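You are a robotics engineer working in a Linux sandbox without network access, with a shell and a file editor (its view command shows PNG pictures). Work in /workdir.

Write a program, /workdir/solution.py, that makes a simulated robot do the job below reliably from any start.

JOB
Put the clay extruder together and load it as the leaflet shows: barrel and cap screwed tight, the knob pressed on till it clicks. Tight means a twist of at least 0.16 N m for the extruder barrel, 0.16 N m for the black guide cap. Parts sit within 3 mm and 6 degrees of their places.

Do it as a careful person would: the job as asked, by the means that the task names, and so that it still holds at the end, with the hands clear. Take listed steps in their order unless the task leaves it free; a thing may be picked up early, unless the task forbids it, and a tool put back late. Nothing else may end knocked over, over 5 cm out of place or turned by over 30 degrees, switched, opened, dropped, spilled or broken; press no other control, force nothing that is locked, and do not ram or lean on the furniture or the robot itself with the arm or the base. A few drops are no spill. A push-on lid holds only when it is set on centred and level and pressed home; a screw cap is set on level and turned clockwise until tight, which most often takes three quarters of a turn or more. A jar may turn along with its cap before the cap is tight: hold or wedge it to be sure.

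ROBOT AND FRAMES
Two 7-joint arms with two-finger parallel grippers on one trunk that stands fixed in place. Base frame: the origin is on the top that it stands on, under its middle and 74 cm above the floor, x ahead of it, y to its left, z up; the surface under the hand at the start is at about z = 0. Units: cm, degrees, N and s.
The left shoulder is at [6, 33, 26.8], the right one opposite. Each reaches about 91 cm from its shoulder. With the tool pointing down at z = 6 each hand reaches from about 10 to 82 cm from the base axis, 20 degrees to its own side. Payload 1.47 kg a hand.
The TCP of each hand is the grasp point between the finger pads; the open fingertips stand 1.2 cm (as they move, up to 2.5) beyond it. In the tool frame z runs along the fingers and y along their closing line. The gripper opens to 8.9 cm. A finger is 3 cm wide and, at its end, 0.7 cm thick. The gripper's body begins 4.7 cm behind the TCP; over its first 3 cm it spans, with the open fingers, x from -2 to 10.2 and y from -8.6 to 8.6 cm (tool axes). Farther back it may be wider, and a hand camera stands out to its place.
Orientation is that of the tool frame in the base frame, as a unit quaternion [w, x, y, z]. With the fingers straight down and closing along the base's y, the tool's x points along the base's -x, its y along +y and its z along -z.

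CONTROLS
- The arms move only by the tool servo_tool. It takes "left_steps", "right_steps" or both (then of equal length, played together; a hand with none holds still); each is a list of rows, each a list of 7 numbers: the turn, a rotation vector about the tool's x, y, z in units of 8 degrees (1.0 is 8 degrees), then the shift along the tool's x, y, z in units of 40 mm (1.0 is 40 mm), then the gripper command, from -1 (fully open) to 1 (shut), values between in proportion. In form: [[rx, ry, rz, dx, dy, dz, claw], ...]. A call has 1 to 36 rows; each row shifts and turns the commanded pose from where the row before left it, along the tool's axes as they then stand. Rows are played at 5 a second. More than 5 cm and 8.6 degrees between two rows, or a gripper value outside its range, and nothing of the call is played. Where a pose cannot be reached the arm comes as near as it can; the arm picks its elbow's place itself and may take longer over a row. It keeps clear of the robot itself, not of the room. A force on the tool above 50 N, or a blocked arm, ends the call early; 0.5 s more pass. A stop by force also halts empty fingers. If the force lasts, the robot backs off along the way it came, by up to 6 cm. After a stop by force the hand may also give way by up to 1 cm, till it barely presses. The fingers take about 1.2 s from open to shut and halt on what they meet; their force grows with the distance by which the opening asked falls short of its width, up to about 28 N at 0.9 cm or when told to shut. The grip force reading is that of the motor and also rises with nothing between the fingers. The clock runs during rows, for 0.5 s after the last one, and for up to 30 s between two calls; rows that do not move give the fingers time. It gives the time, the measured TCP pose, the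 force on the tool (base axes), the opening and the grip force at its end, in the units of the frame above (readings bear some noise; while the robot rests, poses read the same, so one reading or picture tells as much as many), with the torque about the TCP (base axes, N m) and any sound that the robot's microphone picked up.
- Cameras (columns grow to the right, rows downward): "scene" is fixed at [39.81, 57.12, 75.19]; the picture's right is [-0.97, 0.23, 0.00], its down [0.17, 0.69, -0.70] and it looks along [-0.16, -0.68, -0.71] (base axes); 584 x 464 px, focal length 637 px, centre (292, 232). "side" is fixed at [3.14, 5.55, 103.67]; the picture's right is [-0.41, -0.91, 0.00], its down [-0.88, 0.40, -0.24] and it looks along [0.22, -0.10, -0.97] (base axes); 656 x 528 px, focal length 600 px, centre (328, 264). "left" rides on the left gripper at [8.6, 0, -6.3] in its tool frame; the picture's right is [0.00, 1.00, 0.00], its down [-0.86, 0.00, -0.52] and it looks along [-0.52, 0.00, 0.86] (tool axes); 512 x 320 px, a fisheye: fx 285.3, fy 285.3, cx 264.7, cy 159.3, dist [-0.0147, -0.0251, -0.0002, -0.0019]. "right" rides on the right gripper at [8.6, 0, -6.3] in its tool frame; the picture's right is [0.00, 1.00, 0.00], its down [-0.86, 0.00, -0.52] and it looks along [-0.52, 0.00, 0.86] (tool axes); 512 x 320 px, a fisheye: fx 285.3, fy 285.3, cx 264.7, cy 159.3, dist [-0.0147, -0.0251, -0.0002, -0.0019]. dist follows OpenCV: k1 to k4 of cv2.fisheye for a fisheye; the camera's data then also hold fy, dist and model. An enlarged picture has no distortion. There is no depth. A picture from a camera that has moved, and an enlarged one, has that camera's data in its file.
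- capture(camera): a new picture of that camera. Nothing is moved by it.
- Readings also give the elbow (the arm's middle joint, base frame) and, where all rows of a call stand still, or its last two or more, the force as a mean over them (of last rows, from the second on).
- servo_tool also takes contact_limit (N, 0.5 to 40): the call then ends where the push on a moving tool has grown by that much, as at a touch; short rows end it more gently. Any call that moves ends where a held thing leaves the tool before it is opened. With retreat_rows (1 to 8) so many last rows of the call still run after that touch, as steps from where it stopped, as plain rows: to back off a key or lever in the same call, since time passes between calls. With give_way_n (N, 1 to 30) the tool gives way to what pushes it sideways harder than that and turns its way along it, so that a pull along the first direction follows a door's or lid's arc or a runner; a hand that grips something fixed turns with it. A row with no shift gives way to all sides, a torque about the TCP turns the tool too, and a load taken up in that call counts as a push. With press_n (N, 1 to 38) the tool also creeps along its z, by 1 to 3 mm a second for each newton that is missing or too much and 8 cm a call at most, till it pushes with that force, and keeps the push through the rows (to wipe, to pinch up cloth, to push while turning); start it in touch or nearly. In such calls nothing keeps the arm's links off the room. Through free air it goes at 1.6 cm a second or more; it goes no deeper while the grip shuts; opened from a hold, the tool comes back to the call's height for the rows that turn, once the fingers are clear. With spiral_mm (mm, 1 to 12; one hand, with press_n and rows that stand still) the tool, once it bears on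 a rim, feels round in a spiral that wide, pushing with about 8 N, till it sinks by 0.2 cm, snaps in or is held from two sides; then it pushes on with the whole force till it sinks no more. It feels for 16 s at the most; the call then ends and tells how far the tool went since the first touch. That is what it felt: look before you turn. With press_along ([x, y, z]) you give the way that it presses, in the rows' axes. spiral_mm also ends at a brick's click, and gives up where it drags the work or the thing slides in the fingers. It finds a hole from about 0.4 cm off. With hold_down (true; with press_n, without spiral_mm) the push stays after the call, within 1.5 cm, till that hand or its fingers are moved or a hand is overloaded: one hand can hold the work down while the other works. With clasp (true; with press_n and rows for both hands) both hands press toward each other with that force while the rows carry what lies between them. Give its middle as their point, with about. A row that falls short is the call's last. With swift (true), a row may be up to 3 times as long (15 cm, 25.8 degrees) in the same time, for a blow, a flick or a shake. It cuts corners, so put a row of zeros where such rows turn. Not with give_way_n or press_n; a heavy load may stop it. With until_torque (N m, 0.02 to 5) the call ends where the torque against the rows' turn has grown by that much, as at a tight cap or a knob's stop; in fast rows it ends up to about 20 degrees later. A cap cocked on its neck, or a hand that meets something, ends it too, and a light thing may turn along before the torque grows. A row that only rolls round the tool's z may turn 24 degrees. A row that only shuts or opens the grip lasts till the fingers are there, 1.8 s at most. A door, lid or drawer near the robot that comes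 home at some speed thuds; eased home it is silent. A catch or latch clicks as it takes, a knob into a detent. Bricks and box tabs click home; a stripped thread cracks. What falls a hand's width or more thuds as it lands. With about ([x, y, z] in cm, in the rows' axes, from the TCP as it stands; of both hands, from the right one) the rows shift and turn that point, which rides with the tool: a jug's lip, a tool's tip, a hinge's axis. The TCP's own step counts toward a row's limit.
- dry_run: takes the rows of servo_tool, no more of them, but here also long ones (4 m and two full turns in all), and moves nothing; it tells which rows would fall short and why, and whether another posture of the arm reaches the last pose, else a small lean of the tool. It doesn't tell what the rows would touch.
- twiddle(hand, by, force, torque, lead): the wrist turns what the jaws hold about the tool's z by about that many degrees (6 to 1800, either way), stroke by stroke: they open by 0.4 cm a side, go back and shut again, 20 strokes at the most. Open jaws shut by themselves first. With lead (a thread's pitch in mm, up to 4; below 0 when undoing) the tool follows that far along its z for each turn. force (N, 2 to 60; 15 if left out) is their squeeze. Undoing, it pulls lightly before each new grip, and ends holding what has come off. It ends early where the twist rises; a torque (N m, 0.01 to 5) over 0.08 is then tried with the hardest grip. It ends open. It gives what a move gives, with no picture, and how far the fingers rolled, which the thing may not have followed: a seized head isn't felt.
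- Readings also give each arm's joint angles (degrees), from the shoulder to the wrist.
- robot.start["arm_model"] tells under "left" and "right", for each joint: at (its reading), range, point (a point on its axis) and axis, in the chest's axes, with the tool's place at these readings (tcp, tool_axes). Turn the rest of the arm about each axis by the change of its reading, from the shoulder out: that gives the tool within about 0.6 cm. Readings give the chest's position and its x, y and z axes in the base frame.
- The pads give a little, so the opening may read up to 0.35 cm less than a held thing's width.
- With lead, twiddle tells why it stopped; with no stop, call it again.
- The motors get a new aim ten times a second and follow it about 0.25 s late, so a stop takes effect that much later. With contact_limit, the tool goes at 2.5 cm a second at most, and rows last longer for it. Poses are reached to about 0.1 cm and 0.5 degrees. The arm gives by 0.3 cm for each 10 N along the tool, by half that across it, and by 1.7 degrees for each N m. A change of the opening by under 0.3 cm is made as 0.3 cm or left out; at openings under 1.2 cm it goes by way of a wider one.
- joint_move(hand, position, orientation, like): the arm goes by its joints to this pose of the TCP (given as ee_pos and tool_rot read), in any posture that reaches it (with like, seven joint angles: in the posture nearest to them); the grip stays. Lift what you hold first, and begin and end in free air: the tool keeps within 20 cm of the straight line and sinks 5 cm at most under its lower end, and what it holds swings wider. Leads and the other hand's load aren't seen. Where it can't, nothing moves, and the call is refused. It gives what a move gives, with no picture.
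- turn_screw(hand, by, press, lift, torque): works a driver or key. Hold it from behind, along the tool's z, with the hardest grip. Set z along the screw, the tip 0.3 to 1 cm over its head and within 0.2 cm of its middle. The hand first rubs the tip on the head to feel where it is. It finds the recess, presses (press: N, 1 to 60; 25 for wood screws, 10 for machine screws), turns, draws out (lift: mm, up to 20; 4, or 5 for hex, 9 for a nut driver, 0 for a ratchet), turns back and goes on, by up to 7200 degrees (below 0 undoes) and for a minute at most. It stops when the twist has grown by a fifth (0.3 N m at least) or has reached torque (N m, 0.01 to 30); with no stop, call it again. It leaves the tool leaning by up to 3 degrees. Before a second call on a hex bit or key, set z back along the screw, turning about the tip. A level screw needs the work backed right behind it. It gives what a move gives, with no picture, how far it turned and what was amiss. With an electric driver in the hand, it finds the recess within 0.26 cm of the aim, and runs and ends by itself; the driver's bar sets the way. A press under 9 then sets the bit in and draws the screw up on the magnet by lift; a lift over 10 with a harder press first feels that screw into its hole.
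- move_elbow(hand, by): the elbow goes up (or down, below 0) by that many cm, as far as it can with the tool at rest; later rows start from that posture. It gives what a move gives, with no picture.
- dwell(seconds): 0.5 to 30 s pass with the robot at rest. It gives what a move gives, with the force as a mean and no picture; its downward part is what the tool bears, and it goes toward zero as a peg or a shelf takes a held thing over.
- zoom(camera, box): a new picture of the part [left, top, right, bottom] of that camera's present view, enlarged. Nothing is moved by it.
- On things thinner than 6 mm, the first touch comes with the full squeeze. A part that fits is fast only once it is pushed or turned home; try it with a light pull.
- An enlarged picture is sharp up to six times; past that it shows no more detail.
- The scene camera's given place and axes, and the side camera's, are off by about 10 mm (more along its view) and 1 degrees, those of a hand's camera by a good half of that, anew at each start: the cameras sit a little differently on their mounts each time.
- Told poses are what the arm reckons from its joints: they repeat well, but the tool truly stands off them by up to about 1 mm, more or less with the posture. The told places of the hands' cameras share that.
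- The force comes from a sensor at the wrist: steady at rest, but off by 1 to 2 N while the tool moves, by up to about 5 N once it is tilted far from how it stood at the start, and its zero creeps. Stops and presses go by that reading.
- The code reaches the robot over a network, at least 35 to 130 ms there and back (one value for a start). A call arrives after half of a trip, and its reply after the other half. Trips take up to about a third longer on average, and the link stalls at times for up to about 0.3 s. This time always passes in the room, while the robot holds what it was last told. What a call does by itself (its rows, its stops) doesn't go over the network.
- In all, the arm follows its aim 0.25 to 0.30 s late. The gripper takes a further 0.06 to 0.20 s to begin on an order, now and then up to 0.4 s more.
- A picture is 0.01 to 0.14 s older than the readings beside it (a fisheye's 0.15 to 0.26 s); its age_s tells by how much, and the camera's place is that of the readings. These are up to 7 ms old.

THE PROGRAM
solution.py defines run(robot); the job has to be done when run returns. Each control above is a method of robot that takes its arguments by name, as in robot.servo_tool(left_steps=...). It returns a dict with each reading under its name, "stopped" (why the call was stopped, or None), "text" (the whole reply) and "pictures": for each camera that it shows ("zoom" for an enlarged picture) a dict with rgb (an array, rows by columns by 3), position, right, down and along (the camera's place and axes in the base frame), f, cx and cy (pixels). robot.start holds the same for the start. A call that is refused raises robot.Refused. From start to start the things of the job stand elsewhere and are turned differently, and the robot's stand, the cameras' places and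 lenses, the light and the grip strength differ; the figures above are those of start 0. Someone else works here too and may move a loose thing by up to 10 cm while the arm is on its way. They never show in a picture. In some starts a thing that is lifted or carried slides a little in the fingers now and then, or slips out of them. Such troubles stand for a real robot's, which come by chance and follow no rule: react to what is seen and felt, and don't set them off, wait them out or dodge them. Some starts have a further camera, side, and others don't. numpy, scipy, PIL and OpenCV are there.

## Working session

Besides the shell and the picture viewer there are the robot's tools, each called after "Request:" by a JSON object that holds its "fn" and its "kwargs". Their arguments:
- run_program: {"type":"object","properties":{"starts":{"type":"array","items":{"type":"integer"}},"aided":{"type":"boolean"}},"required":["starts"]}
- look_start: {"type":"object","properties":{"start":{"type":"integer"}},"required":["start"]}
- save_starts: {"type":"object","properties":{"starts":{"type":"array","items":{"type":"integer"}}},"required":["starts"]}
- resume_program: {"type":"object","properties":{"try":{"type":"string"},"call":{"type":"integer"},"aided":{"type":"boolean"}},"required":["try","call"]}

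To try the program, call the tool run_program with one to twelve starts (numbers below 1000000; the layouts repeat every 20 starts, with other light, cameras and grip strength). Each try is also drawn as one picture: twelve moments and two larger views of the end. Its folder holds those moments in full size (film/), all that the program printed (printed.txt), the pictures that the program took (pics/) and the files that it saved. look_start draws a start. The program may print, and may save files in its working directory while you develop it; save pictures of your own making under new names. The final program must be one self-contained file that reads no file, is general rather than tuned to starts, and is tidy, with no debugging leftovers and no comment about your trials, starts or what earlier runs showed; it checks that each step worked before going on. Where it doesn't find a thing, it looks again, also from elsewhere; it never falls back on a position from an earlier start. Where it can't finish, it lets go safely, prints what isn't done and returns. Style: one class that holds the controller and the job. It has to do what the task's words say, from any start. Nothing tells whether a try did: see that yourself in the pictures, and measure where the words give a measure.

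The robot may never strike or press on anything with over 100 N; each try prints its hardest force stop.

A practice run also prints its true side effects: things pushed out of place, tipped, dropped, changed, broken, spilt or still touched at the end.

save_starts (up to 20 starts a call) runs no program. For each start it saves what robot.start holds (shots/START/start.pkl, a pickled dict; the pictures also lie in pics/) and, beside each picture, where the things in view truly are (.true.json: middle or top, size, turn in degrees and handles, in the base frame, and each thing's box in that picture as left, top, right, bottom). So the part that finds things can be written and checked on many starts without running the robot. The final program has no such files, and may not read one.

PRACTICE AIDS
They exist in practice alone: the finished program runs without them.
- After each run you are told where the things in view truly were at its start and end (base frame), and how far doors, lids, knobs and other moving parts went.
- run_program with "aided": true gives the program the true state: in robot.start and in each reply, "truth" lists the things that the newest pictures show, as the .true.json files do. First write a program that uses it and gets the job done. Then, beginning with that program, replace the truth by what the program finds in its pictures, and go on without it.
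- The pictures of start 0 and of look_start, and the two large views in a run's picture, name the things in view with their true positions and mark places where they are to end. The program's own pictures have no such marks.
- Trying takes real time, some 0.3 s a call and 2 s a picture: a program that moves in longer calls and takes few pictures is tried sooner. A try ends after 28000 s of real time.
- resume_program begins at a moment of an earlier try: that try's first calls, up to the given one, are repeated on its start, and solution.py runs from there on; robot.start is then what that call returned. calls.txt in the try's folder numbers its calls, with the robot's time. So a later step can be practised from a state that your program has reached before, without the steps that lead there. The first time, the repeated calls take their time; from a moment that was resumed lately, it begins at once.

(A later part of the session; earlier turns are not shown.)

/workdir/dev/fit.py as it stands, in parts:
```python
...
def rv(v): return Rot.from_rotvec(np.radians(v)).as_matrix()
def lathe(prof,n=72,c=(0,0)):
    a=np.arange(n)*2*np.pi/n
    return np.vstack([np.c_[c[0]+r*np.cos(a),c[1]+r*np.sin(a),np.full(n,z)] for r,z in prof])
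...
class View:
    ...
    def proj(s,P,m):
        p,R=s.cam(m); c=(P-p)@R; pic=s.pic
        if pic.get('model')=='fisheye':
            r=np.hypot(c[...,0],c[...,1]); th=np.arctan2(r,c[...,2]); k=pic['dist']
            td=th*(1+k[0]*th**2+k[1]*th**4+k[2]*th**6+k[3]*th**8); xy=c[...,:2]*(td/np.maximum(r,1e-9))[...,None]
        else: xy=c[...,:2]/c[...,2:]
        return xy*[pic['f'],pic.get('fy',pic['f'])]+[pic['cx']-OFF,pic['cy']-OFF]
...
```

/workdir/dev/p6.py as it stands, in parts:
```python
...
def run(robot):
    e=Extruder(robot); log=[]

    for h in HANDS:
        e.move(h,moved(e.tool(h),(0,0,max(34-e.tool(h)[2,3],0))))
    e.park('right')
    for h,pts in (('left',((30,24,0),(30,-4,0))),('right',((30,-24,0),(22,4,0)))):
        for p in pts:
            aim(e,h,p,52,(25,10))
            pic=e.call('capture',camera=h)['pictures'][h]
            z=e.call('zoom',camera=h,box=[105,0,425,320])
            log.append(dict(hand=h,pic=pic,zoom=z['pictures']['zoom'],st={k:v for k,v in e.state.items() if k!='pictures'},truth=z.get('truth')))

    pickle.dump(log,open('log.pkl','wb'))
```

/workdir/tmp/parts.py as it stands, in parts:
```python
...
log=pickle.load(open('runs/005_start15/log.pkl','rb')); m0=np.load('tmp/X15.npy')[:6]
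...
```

View /workdir/tmp/g.png

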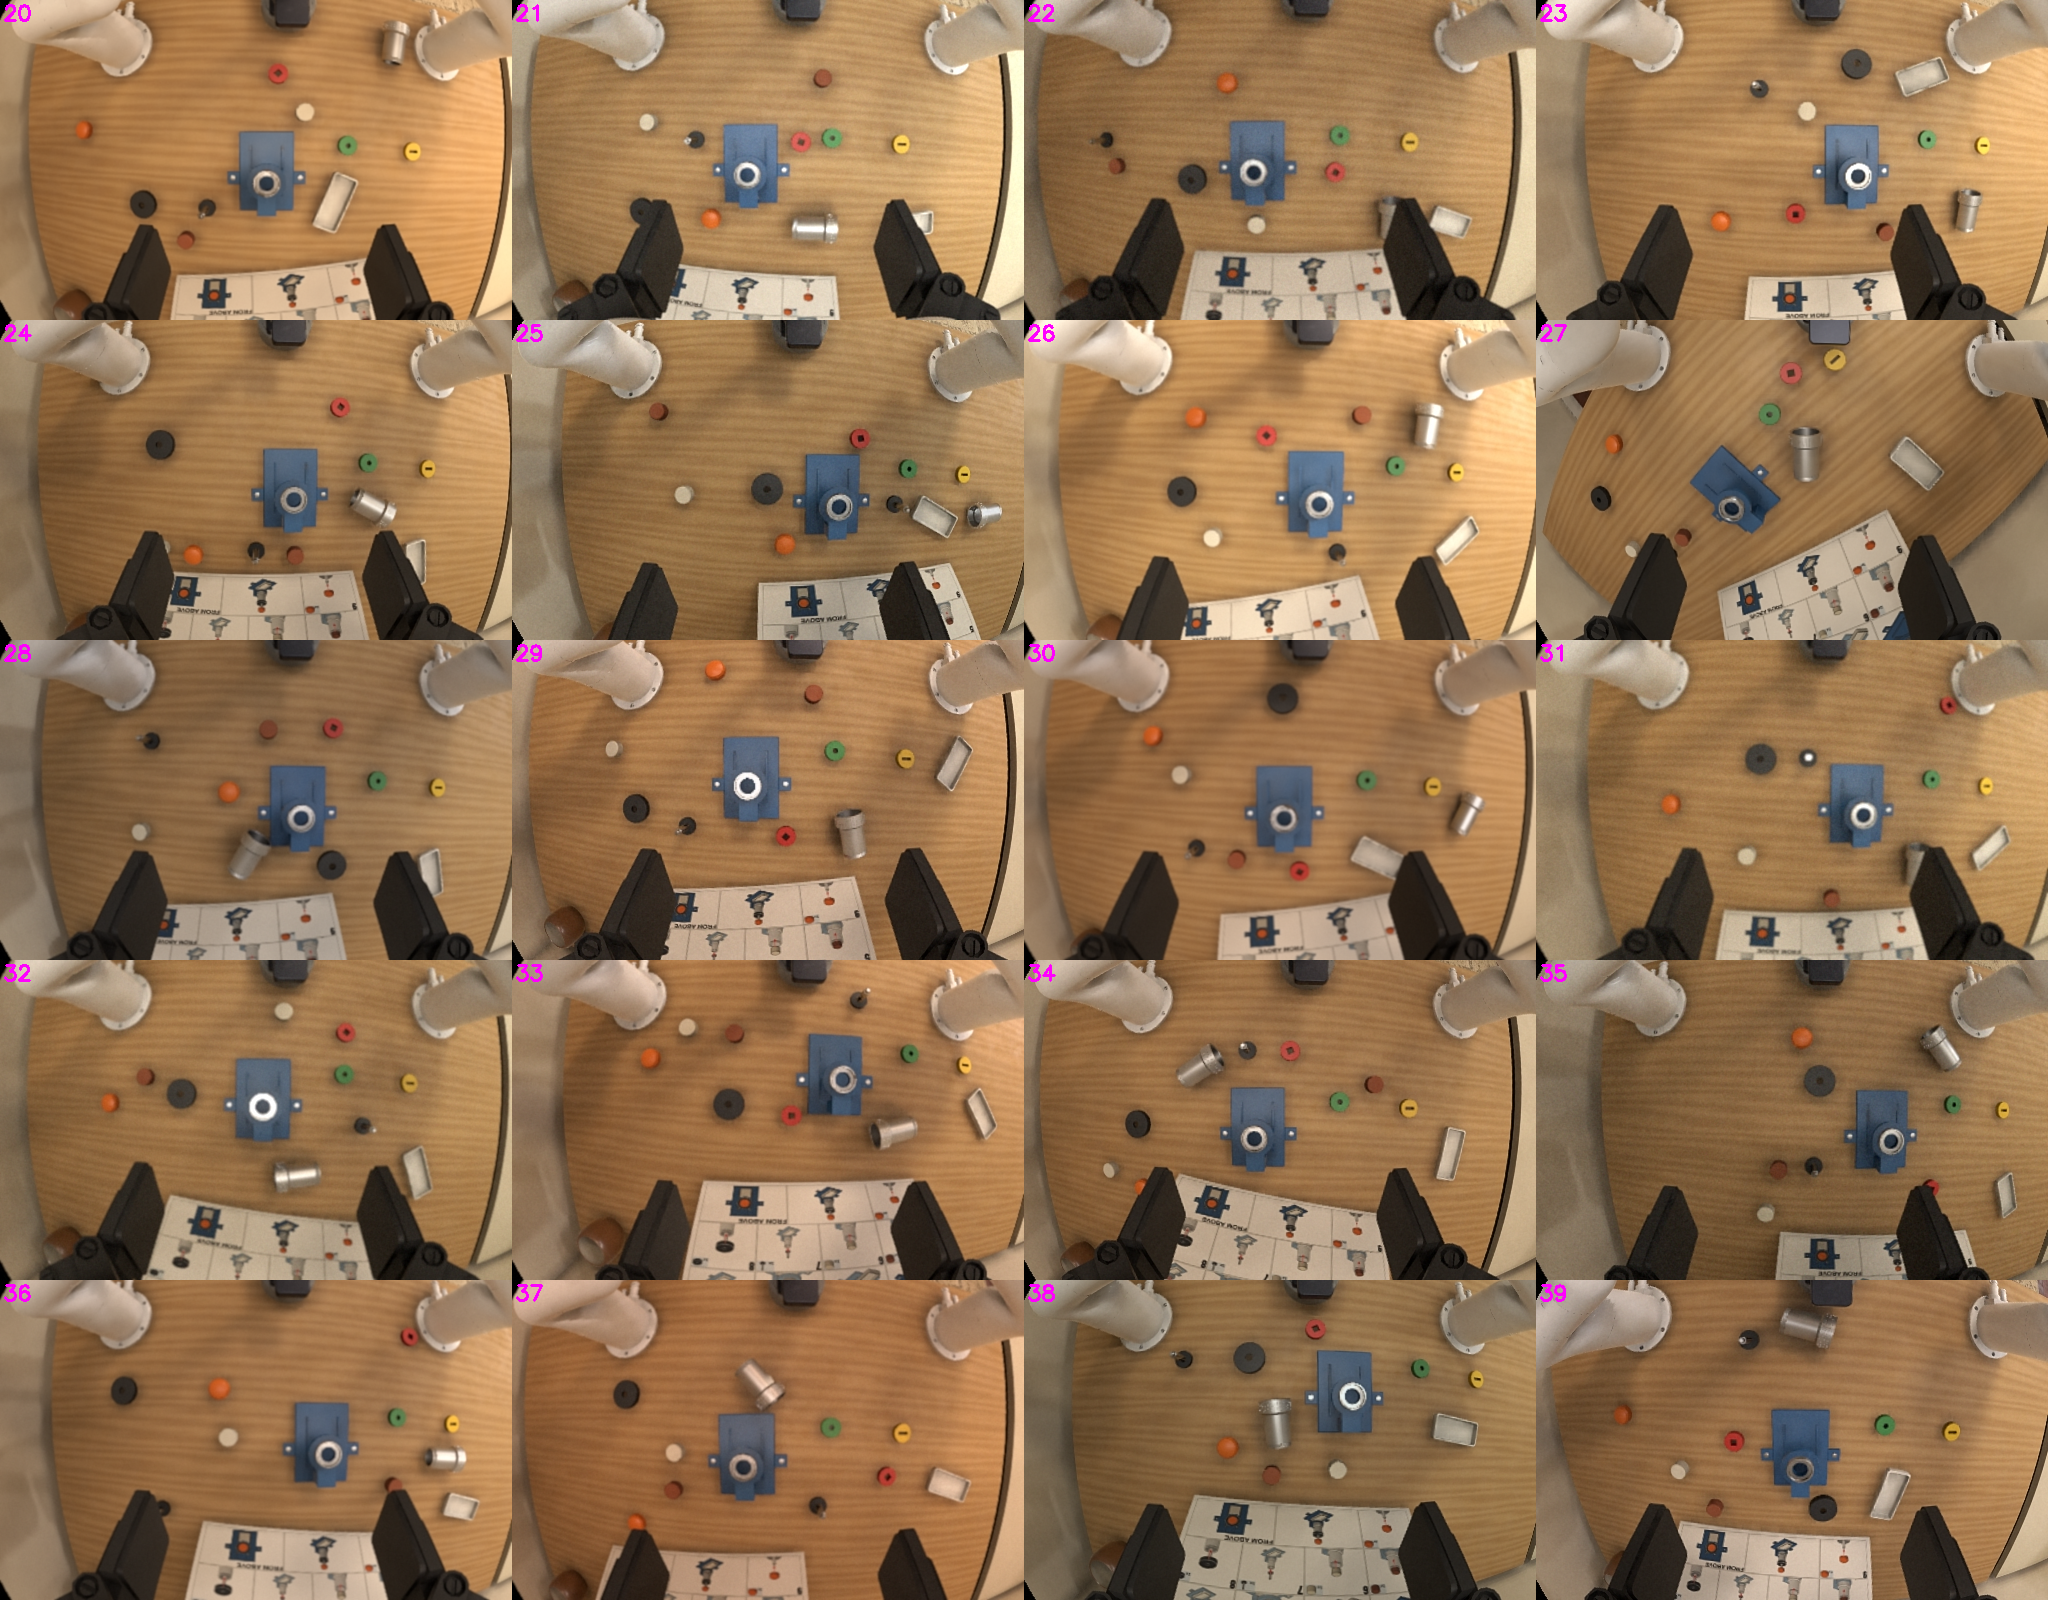

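```bash
cd /workdir && cat > tmp/leaf.py <<'E'
import sys; sys.path.insert(0,'dev')
from fit import *
import json,glob
out=[]
for s in range(20):
    st=pickle.load(open(f'shots/{s}/start.pkl','rb'))
    tr=None
    for f in glob.glob(f'shots/{s}/**/*.true.json',recursive=True):
        j=json.load(open(f)); j=j if isinstance(j,list) else j.get('things',j)
        for t in j:
            if 'leaflet' in t['name']: tr=t
    if s==0: print(tr)
    R=rv([0,0,tr['yaw']]); c=np.array(tr['centre'])
    u,v=np.meshgrid(np.linspace(-23,23,460),np.linspace(32,-2,340))
    P=np.stack([u,-9.65+v*np.cos(np.radians(62)),v*np.sin(np.radians(62))],-1)@R.T+[c[0],c[1],0]
    n=R@[0,-np.sin(np.radians(62)),np.cos(np.radians(62))]
    best=None
    for k,pic in st['pictures'].items():
        V=View(pic); q=V.proj(P,np.zeros(6)); H,W=V.rgb.shape[:2]
        front=((P-V.p)@V.R[:,2]>0)
        ins=(q[...,0]>0)&(q[...,0]<W)&(q[...,1]>0)&(q[...,1]<H)&front
        if (V.p-c)@n<5: continue
        im=cv2.remap(V.rgb,q[...,0].astype('f'),q[...,1].astype('f'),cv2.INTER_CUBIC)*ins[...,None]
        area=np.abs(np.gradient(q[...,0],axis=0)*np.gradient(q[...,1],axis=1)-np.gradient(q[...,0],axis=1)*np.gradient(q[...,1],axis=0))
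        sc=(np.sqrt(np.minimum(area,.3))*ins*(im.mean(-1)>70))[60:260,30:430].sum()
        if best is None or sc>best[0]: best=(sc,im.astype('uint8'))
    im=best[1][...,::-1].copy(); cv2.putText(im,str(s),(3,20),0,0.7,(255,0,255),2); out.append(im)
cv2.imwrite('tmp/g.png',np.vstack([np.hstack(out[r:r+4]) for r in range(0,20,4)]))
E
python3 tmp/leaf.py
```

```text
{'name': 'clay extruder leaflet', 'centre': [61.1, -0.9, 13.3], 'size': [42.0, 19.3, 26.5], 'yaw': -84.0, 'tilt': 0, 'foot_top_z': [0.0, 26.5], 'box': [37, 88, 485, 321]}
```

View /workdir/tmp/g.png

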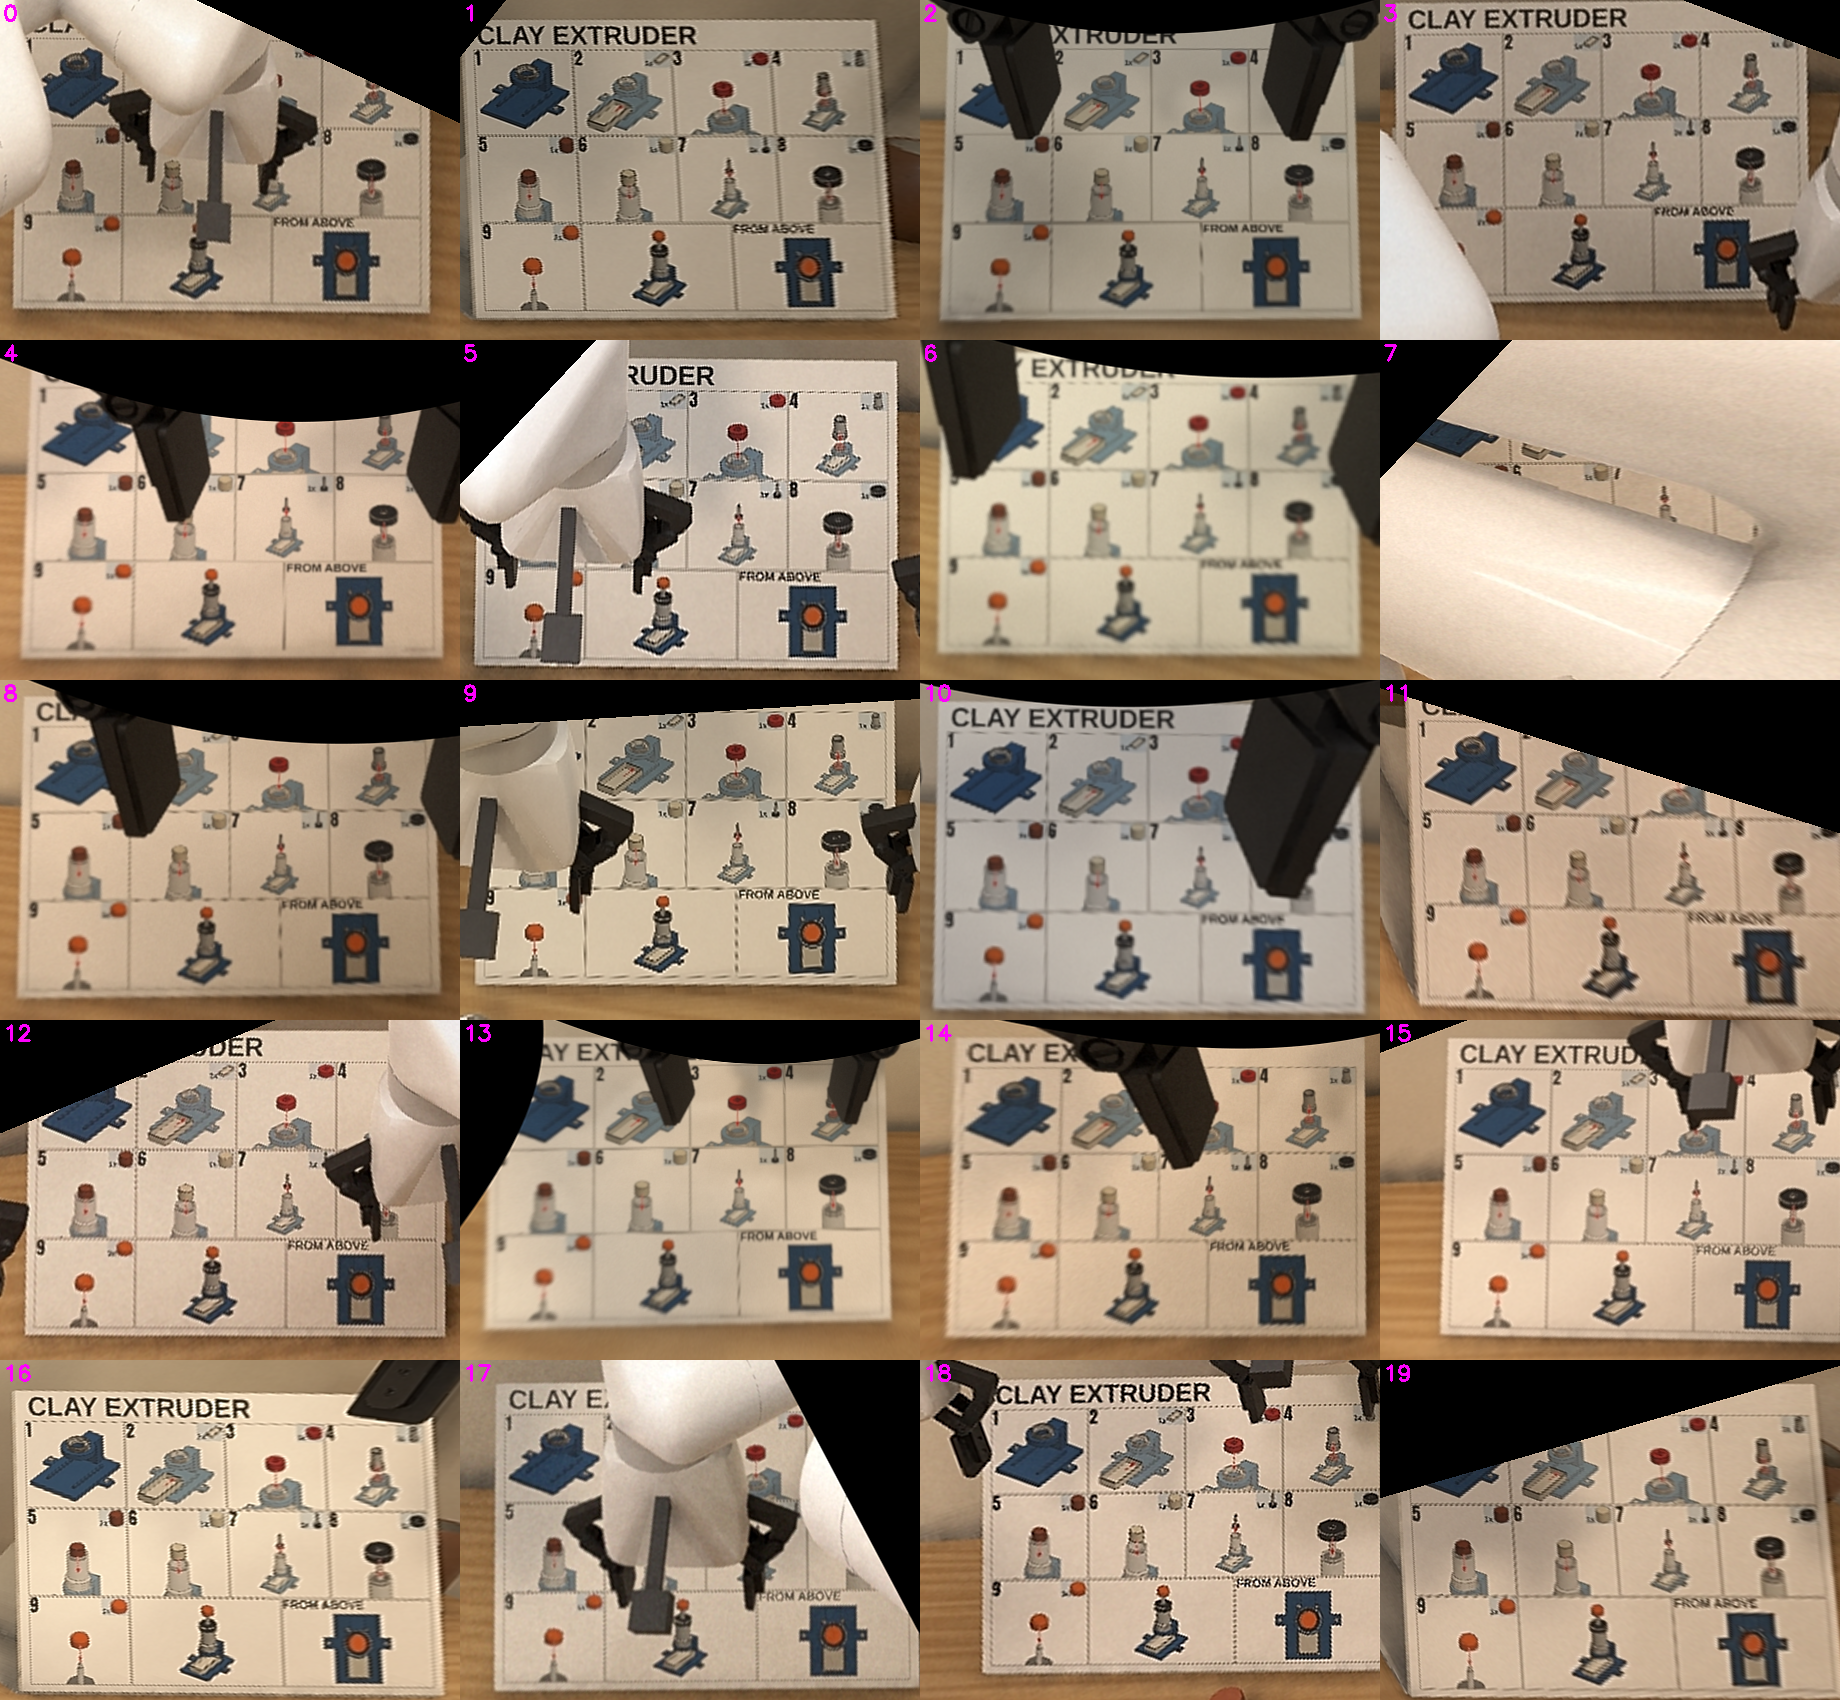

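```bash
cd /workdir && cat > tmp/col.py <<'E'
import sys; sys.path.insert(0,'dev')
from fit import *
import json,glob
import matplotlib; matplotlib.use('Agg'); import matplotlib.pyplot as plt
E
python3 tmp/col.py; cat > dev/truth.py <<'E'
import json,glob,numpy as np
NAMES={'catch dish':'dish','red die':'die','brown clay plug':'brown plug','white clay plug':'white plug','plunger':'plunger','extruder barrel':'barrel','black guide cap':'cap','orange palm knob':'knob','green die':'green die','yellow die':'yellow die','clay extruder leaflet':'leaflet'}
def layout(s):
    out={}
    for f in glob.glob(f'/workdir/shots/{s%20}/**/*.true.json',recursive=True):
        j=json.load(open(f)); j=j if isinstance(j,list) else j.get('things',j)
        for t in j:
            if t['name'] in NAMES: out[NAMES[t['name']]]=t
    if s%20==7: out['yellow die']=dict(centre=[8.8,1.8,.7],yaw=-45,tilt=0,size=[3.6,3.6,1.4])
    g=out['green die']; a=np.radians(g['yaw']+90)
    out['stand']=dict(centre=[g['centre'][0]+6*np.cos(a)+15*np.sin(a),g['centre'][1]+6*np.sin(a)-15*np.cos(a),0],yaw=g['yaw']+90,tilt=0,size=[0,0,0])
    return out
E
cat > tmp/col.py <<'E'
import sys; sys.path.insert(0,'dev')
from fit import *
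from truth import *
import collections
D=collections.defaultdict(list)
for d in sorted(glob.glob('runs/009_*')+glob.glob('runs/010_*')):
    T=layout(int(d[-2:]))
    for l in pickle.load(open(d+'/log.pkl','rb')):
        v=View(l['pic']); L=np.log(v.img+8)
        def at(P):
            q=v.proj(P,np.zeros(6)); ok=(q[:,0]>2)&(q[:,0]<509)&(q[:,1]>2)&(q[:,1]<195)
            q=q[ok].round().astype(int); return L[q[:,1],q[:,0]],ok.mean()
        seen={NAMES.get(t['name']) for t in l['truth']}
        for n,t in T.items():
            if n=='leaflet' or (n not in seen and n!='stand'): continue
            c=np.array(t['centre'],float); r={'dish':1.5,'barrel':1.2,'cap':1.6,'die':1.2,'green die':1.1,'yellow die':1.1,'plunger':1.0}.get(n,.6)
            if n=='plunger': c[2]=.8
            if n=='stand': c+=rv([0,0,t['yaw']])@[-6,0,.8]; r=1
            a,ok=at(lathe([(r,0)])+c); w,ok2=at(np.vstack([lathe([(7,0)]),lathe([(9,0)])])+c*[1,1,0])
            if ok<1 or ok2<.5: continue
            if n=='stand': w,_=at(np.vstack([lathe([(14,0)]),lathe([(16,0)])])+c*[1,1,0])
            f=np.median(a,0)-np.median(w,0); D[n].append([f[0]-f[1],f[2]-f[1],f.mean()])
            w=w-np.median(w,0); D['wood']+=list(np.c_[w[:,0]-w[:,1],w[:,2]-w[:,1],w.mean(1)][::20])
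for n,a in D.items():
    a=np.array(a); print(f'{n:11s}',len(a),*[np.percentile(a[:,k],[5,25,50,75,95]).round(2) for k in range(3)])
E
python3 tmp/col.py
```

```text
dish        25 [-0.2  -0.18 -0.18 -0.17 -0.17] [0.25 0.27 0.28 0.28 0.3 ] [0.29 0.35 0.37 0.4  0.44]
wood        3373 [-0.2  -0.02 -0.    0.01  0.03] [-0.05 -0.02 -0.    0.02  0.28] [-0.24 -0.06 -0.    0.05  0.13]
brown plug  37 [0.12 0.26 0.28 0.29 0.3 ] [0.01 0.02 0.03 0.05 0.06] [-0.41 -0.36 -0.32 -0.29 -0.21]
white plug  41 [-0.2  -0.18 -0.17 -0.16 -0.01] [0.06 0.19 0.23 0.25 0.26] [-0.06  0.4   0.43  0.46  0.49]
barrel      41 [-0.21 -0.2  -0.18 -0.16 -0.13] [0.22 0.25 0.27 0.3  0.36] [-0.01  0.09  0.19  0.39  0.53]
green die   42 [-0.63 -0.6  -0.55 -0.48 -0.36] [-0.11 -0.09 -0.06 -0.02  0.04] [-0.34 -0.28 -0.21 -0.17 -0.11]
yellow die  23 [-0.04 -0.03 -0.01  0.    0.01] [-0.5  -0.43 -0.38 -0.3  -0.11] [-0.17 -0.1  -0.    0.09  0.11]
stand       71 [-0.56 -0.51 -0.46 -0.43 -0.39] [0.54 0.57 0.6  0.63 0.66] [-0.25 -0.19 -0.13 -0.07  0.02]
die         55 [0.26 0.42 0.49 0.58 0.71] [0.09 0.17 0.2  0.23 0.26] [-0.46 -0.34 -0.27 -0.19 -0.09]
knob        47 [0.26 0.35 0.37 0.4  0.43] [-0.42 -0.34 -0.28 -0.2  -0.14] [-0.25 -0.17 -0.11 -0.04  0.04]
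plunger     43 [-0.19 -0.14 -0.1  -0.05 -0.  ] [0.06 0.12 0.19 0.25 0.29] [-0.9  -0.73 -0.55 -0.47 -0.17]
cap         50 [-0.23 -0.22 -0.21 -0.2  -0.18] [0.26 0.3  0.33 0.34 0.36] [-0.86 -0.75 -0.69 -0.58 -0.48]Traceback (most recent call last):
  File "/workdir/tmp/col.py", line 4, in <module>
    import matplotlib; matplotlib.use('Agg'); import matplotlib.pyplot as plt
    ^^^^^^^^^^^^^^^^^
ModuleNotFoundError: No module named 'matplotlib'
```

```bash
cd /workdir && cat tmp/parts.py; python3 tmp/parts.py 2>&1 | tail -20; python3 - <<'E'
import pickle
l=pickle.load(open('/workdir/runs/009_start20/log.pkl','rb'))[0]
print({k:(v if k!='rgb' else v.shape) for k,v in l['pic'].items()}); print({k:(v if k!='rgb' else v.shape) for k,v in l['zoom'].items()}); print(l['st'])
E
```

```text
import sys; sys.path.insert(0,'dev')
from fit import *
log=pickle.load(open('runs/005_start15/log.pkl','rb')); m0=np.load('tmp/X15.npy')[:6]
def rbox(a,b,r,zs):
    t=np.linspace(0,np.pi/2,7); o=[]
    for d,z in zs:
        for k,(sx,sy) in enumerate(((1,1),(-1,1),(-1,-1),(1,-1))):
            o.append(np.c_[sx*(a-r)+(r-d)*np.cos(t+k*np.pi/2),sy*(b-r)+(r-d)*np.sin(t+k*np.pi/2),np.full(7,z)])
    return np.vstack(o)
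M={'red die':((43.5,22.1),[1.8,1.4,.08],lambda p:[lathe([(p[0]-p[2],0),(p[0],p[2]),(p[0],p[1]-p[2]),(p[0]-p[2],p[1])])]),
'brown clay plug':((38.4,-8.3),[1.6,2.4,.15],lambda p:[lathe([(p[0]-p[2],0),(p[0],p[2]),(p[0],p[1]-p[2]),(p[0]-p[2],p[1])])]),
'black guide cap':((22.4,-.7),[2.78,1.6,.05],lambda p:[lathe([(p[0]-p[2],0),(p[0],p[2]),(p[0],p[1]-p[2]),(p[0]-p[2],p[1])])]),
'orange palm knob':((14.6,-3.8),[1.9,1.4,1.6,1.9,2.2,.1],lambda p:[lathe([(p[0]-p[5],0),(p[0],p[5]),(p[0],p[1]),(p[2],p[3]),(p[2]/2,(p[3]+3*p[4])/4),(.1,p[4])])]),
'plunger':((38,-1.8),[1.65,1.0,.6,5.9,.4,6.8],lambda p:[lathe([(p[0]-.08,0),(p[0],.08),(p[0],p[1])]),lathe([(p[2],p[1]),(p[2],p[3]-.08),(p[2]-.08,p[3])]),lathe([(p[4],p[3]),(p[4],p[5]-.1),(p[4]-.1,p[5])])]),
'catch dish':((47.6,44.4),[2.5,5.5,.6,1.8,-65,.05],lambda p:[rbox(p[0],p[1],p[2],[(p[5],0),(0,.2),(0,p[3]-.05),(.05,p[3])])@rv([0,0,p[4]]).T]),
'extruder barrel':((15.9,22.6),[2.7,2.2,2.0,2.6,8,41,2.1,7.2],lambda p:[(V-[0,0,4])@(rv([0,0,p[5]])@rv([0,95,0])).T+[0,0,2.5] for V in (lathe([(p[0]-.1,0),(p[0],.1),(p[0],p[2]),(p[1],p[3])]),lathe([(p[1],p[3]),(p[1],p[7]),(p[6],p[4])]))])}
ims=[]
for n,(c,p,f) in M.items():
    V=[View(l['pic']) for l in log if l['tag']==n and 'model' not in l['pic']]
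    def model(x,vi): return [P+[x[0],x[1],0] for P in f(x[2:2+len(p)])],m0+np.r_[x[2+len(p)+3*vi:5+len(p)+3*vi],0,0,0]
    x=np.r_[c,p,np.zeros(3*len(V))]; s=np.r_[.5,.5,np.zeros(len(p)),[.03]*3*len(V)]
    x,i=fit(model,x,V,s,[10,6,4]); s[2:2+len(p)]=.2
    x,i=fit(model,x,V,s,[8,6,4,3,2]); print(n,x[:2]-c,x[2:2+len(p)],np.median(np.abs(i['e'])))
    ims+=[draw(v,*o,sc=1)[100:420,96:416] if n!='extruder barrel' else draw(v,*o,sc=1)[110:430,80:400] for v,o in zip(V,i['obs'])]
cv2.imwrite('tmp/g2.png',np.vstack([np.hstack(ims[:6]),np.hstack(ims[6:12]),cv2.imread('tmp/g.png')]))
red die [-0.023 -0.048] [1.802 1.436 0.111] 0.20637820962762654
brown clay plug [-0.015 -0.033] [1.597 2.487 0.123] 0.07963241371800829
black guide cap [-0.039 -0.054] [2.799 1.603 0.053] 0.09015263752503073
orange palm knob [-0.048 -0.094] [1.902 1.48  1.622 1.967 2.2   0.095] 0.07079910387747465
plunger [-0.056 -0.148] [1.653 1.077 0.605 5.921 0.399 6.783] 0.09717769482251734
catch dish [ 0.018 -0.064] [  2.494   5.505   0.575   1.807 -64.927   0.136] 0.09251096449395593
extruder barrel [-0.189 -0.095] [ 2.699  2.209  2.042  2.499  8.037 41.016  2.122  7.2  ] 0.2842117487231288
Traceback (most recent call last):
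  File "/workdir/tmp/parts.py", line 25, in <module>
    cv2.imwrite('tmp/g2.png',np.vstack([np.hstack(ims[:6]),np.hstack(ims[6:12]),cv2.imread('tmp/g.png')]))
                             ~~~~~~~~~^^^^^^^^^^^^^^^^^^^^^^^^^^^^^^^^^^^^^^^^^^^^^^^^^^^^^^^^^^^^^^^^^^^
ValueError: all the input array dimensions except for the concatenation axis must match exactly, but along dimension 1, the array at index 0 has size 1920 and the array at index 2 has size 1840
{'position': array([20.68,  7.77, 48.57]), 'right': array([-8.678e-01,  4.969e-01, -3.000e-04]), 'down': array([0.4635, 0.8099, 0.3594]), 'along': array([ 0.1788,  0.3118, -0.9332]), 'f': 285.3, 'cx': 264.7, 'cy': 159.3, 'fy': 285.3, 'dist': array([-0.0147, -0.0251, -0.0002, -0.0019]), 'model': 'fisheye', 'age_s': 0.222, 'rgb': (320, 512, 3)}
{'position': array([20.68,  7.77, 48.57]), 'right': array([-8.678e-01,  4.969e-01, -3.000e-04]), 'down': array([0.4635, 0.8099, 0.3594]), 'along': array([ 0.1787,  0.3118, -0.9332]), 'f': 344.1, 'cx': 255.1, 'cy': 254.3, 'age_s': 0.229, 'rgb': (512, 512, 3)}
{'stopped': None, 'text': 'time: 8.8\nleft_ee_pos: [24.31, 14.14, 40.82]\nleft_tool_rot: [-0.076, -0.5, 0.862, -0.044]\nleft_ft_force: [0.1, 0.3, 0.1]\nleft_mean force: [0.17, 0.19, 0.0]\nleft_wrist_torque: [-0.05, 0.01, 0.0]\nleft_opening: 8.88\nleft_grasp_force: 0.1\nleft_joint angles: [-22.5, -51.4, 27.8, 119.5, 32.0, 111.5, -113.9]\nleft_elbow: [-11.5, 23.11, 48.69]\nright_ee_pos: [40.47, -33.0, 85.47]\nright_tool_rot: [0.558, 0.315, 0.729, 0.242]\nright_ft_force: [0.3, 0.5, -0.4]\nright_mean force: [0.36, 0.47, -0.39]\nright_wrist_torque: [0.0, 0.01, -0.09]\nright_opening: 8.88\nright_grasp_force: 0.1\nright_joint angles: [-0.2, -29.8, 0.0, 74.7, 0.3, 60.2, -133.5]\nright_elbow: [-4.0, -33.0, 54.77]\nchest position: [0.0,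 -0.02, 26.81]\nchest axes: [[1.0, 0.0, 0.0], [0.0, 1.0, 0.0], [0.0, 0.0, 1.0]]', 'time': 8.8, 'left_ee_pos': [24.31, 14.14, 40.82], 'left_tool_rot': [-0.076, -0.5, 0.862, -0.044], 'left_ft_force': [0.1, 0.3, 0.1], 'left_mean force': [0.17, 0.19, 0.0], 'left_wrist_torque': [-0.05, 0.01, 0.0], 'left_opening': 8.88, 'left_grasp_force': 0.1, 'left_joint angles': [-22.5, -51.4, 27.8, 119.5, 32.0, 111.5, -113.9], 'left_elbow': [-11.5, 23.11, 48.69], 'right_ee_pos': [40.47, -33.0, 85.47], 'right_tool_rot': [0.558, 0.315, 0.729, 0.242], 'right_ft_force': [0.3, 0.5, -0.4], 'right_mean force': [0.36, 0.47, -0.39], 'right_wrist_torque': [0.0, 0.01, -0.09], 'right_opening': 8.88, 'right_grasp_force': 0.1, 'right_joint angles': [-0.2, -29.8, 0.0, 74.7, 0.3, 60.2, -133.5], 'right_elbow': [-4.0, -33.0, 54.77], 'chest position': [0.0, -0.02, 26.81], 'chest axes': [[1.0, 0.0, 0.0], [0.0, 1.0, 0.0], [0.0, 0.0, 1.0]], 'truth': [{'name': 'catch dish', 'centre': [37.3, 8.9, 0.9], 'size': [5.0, 11.0, 1.8], 'yaw': -112.0, 'tilt': 0, 'foot_top_z': [0.0, 1.8]}, {'name': 'red die', 'centre': [13.4, -1.9, 0.7], 'size': [3.6, 3.6, 1.4], 'yaw': 41.0, 'tilt': 0, 'foot_top_z': [0.0, 1.4]}, {'name': 'brown clay plug', 'centre': [44.9, -19.8, 1.2], 'size': [3.2, 3.2, 2.4], 'yaw': -171.0, 'tilt': 0, 'foot_top_z': [0.0, 2.4]}, {'name': 'white clay plug', 'centre': [20.6, 2.8, 1.2], 'size': [3.2, 3.2, 2.4], 'yaw': -40.0, 'tilt': 0, 'foot_top_z': [0.0, 2.4]}, {'name': 'plunger', 'centre': [38.3, -15.2, 3.4], 'size': [3.3, 3.3, 6.8], 'yaw': 167.0, 'tilt': 0, 'foot_top_z': [0.0, 6.8]}, {'name': 'extruder barrel', 'centre': [6.5, 20.8, 2.5], 'size': [5.4, 5.4, 8.0], 'yaw': -11.0, 'tilt': 95, 'foot_top_z': [-0.5, 5.6]}, {'name': 'black guide cap', 'centre': [38.1, -28.6, 0.8], 'size': [5.6, 5.6, 1.6], 'yaw': 108.0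, 'tilt': 0, 'foot_top_z': [0.0, 1.6]}, {'name': 'orange palm knob', 'centre': [22.8, -42.7, 1.1], 'size': [3.8, 3.8, 2.2], 'yaw': 57.0, 'tilt': 0, 'foot_top_z': [0.0, 2.2]}, {'name': 'green die', 'centre': [26.5, 11.0, 0.7], 'size': [3.6, 3.6, 1.4], 'yaw': -90.0, 'tilt': 0, 'foot_top_z': [0.0, 1.4]}, {'name': 'yellow die', 'centre': [27.5, 25.0, 0.7], 'size': [3.6, 3.6, 1.4], 'yaw': -90.0, 'tilt': 0, 'foot_top_z': [0.0, 1.4]}]}
```

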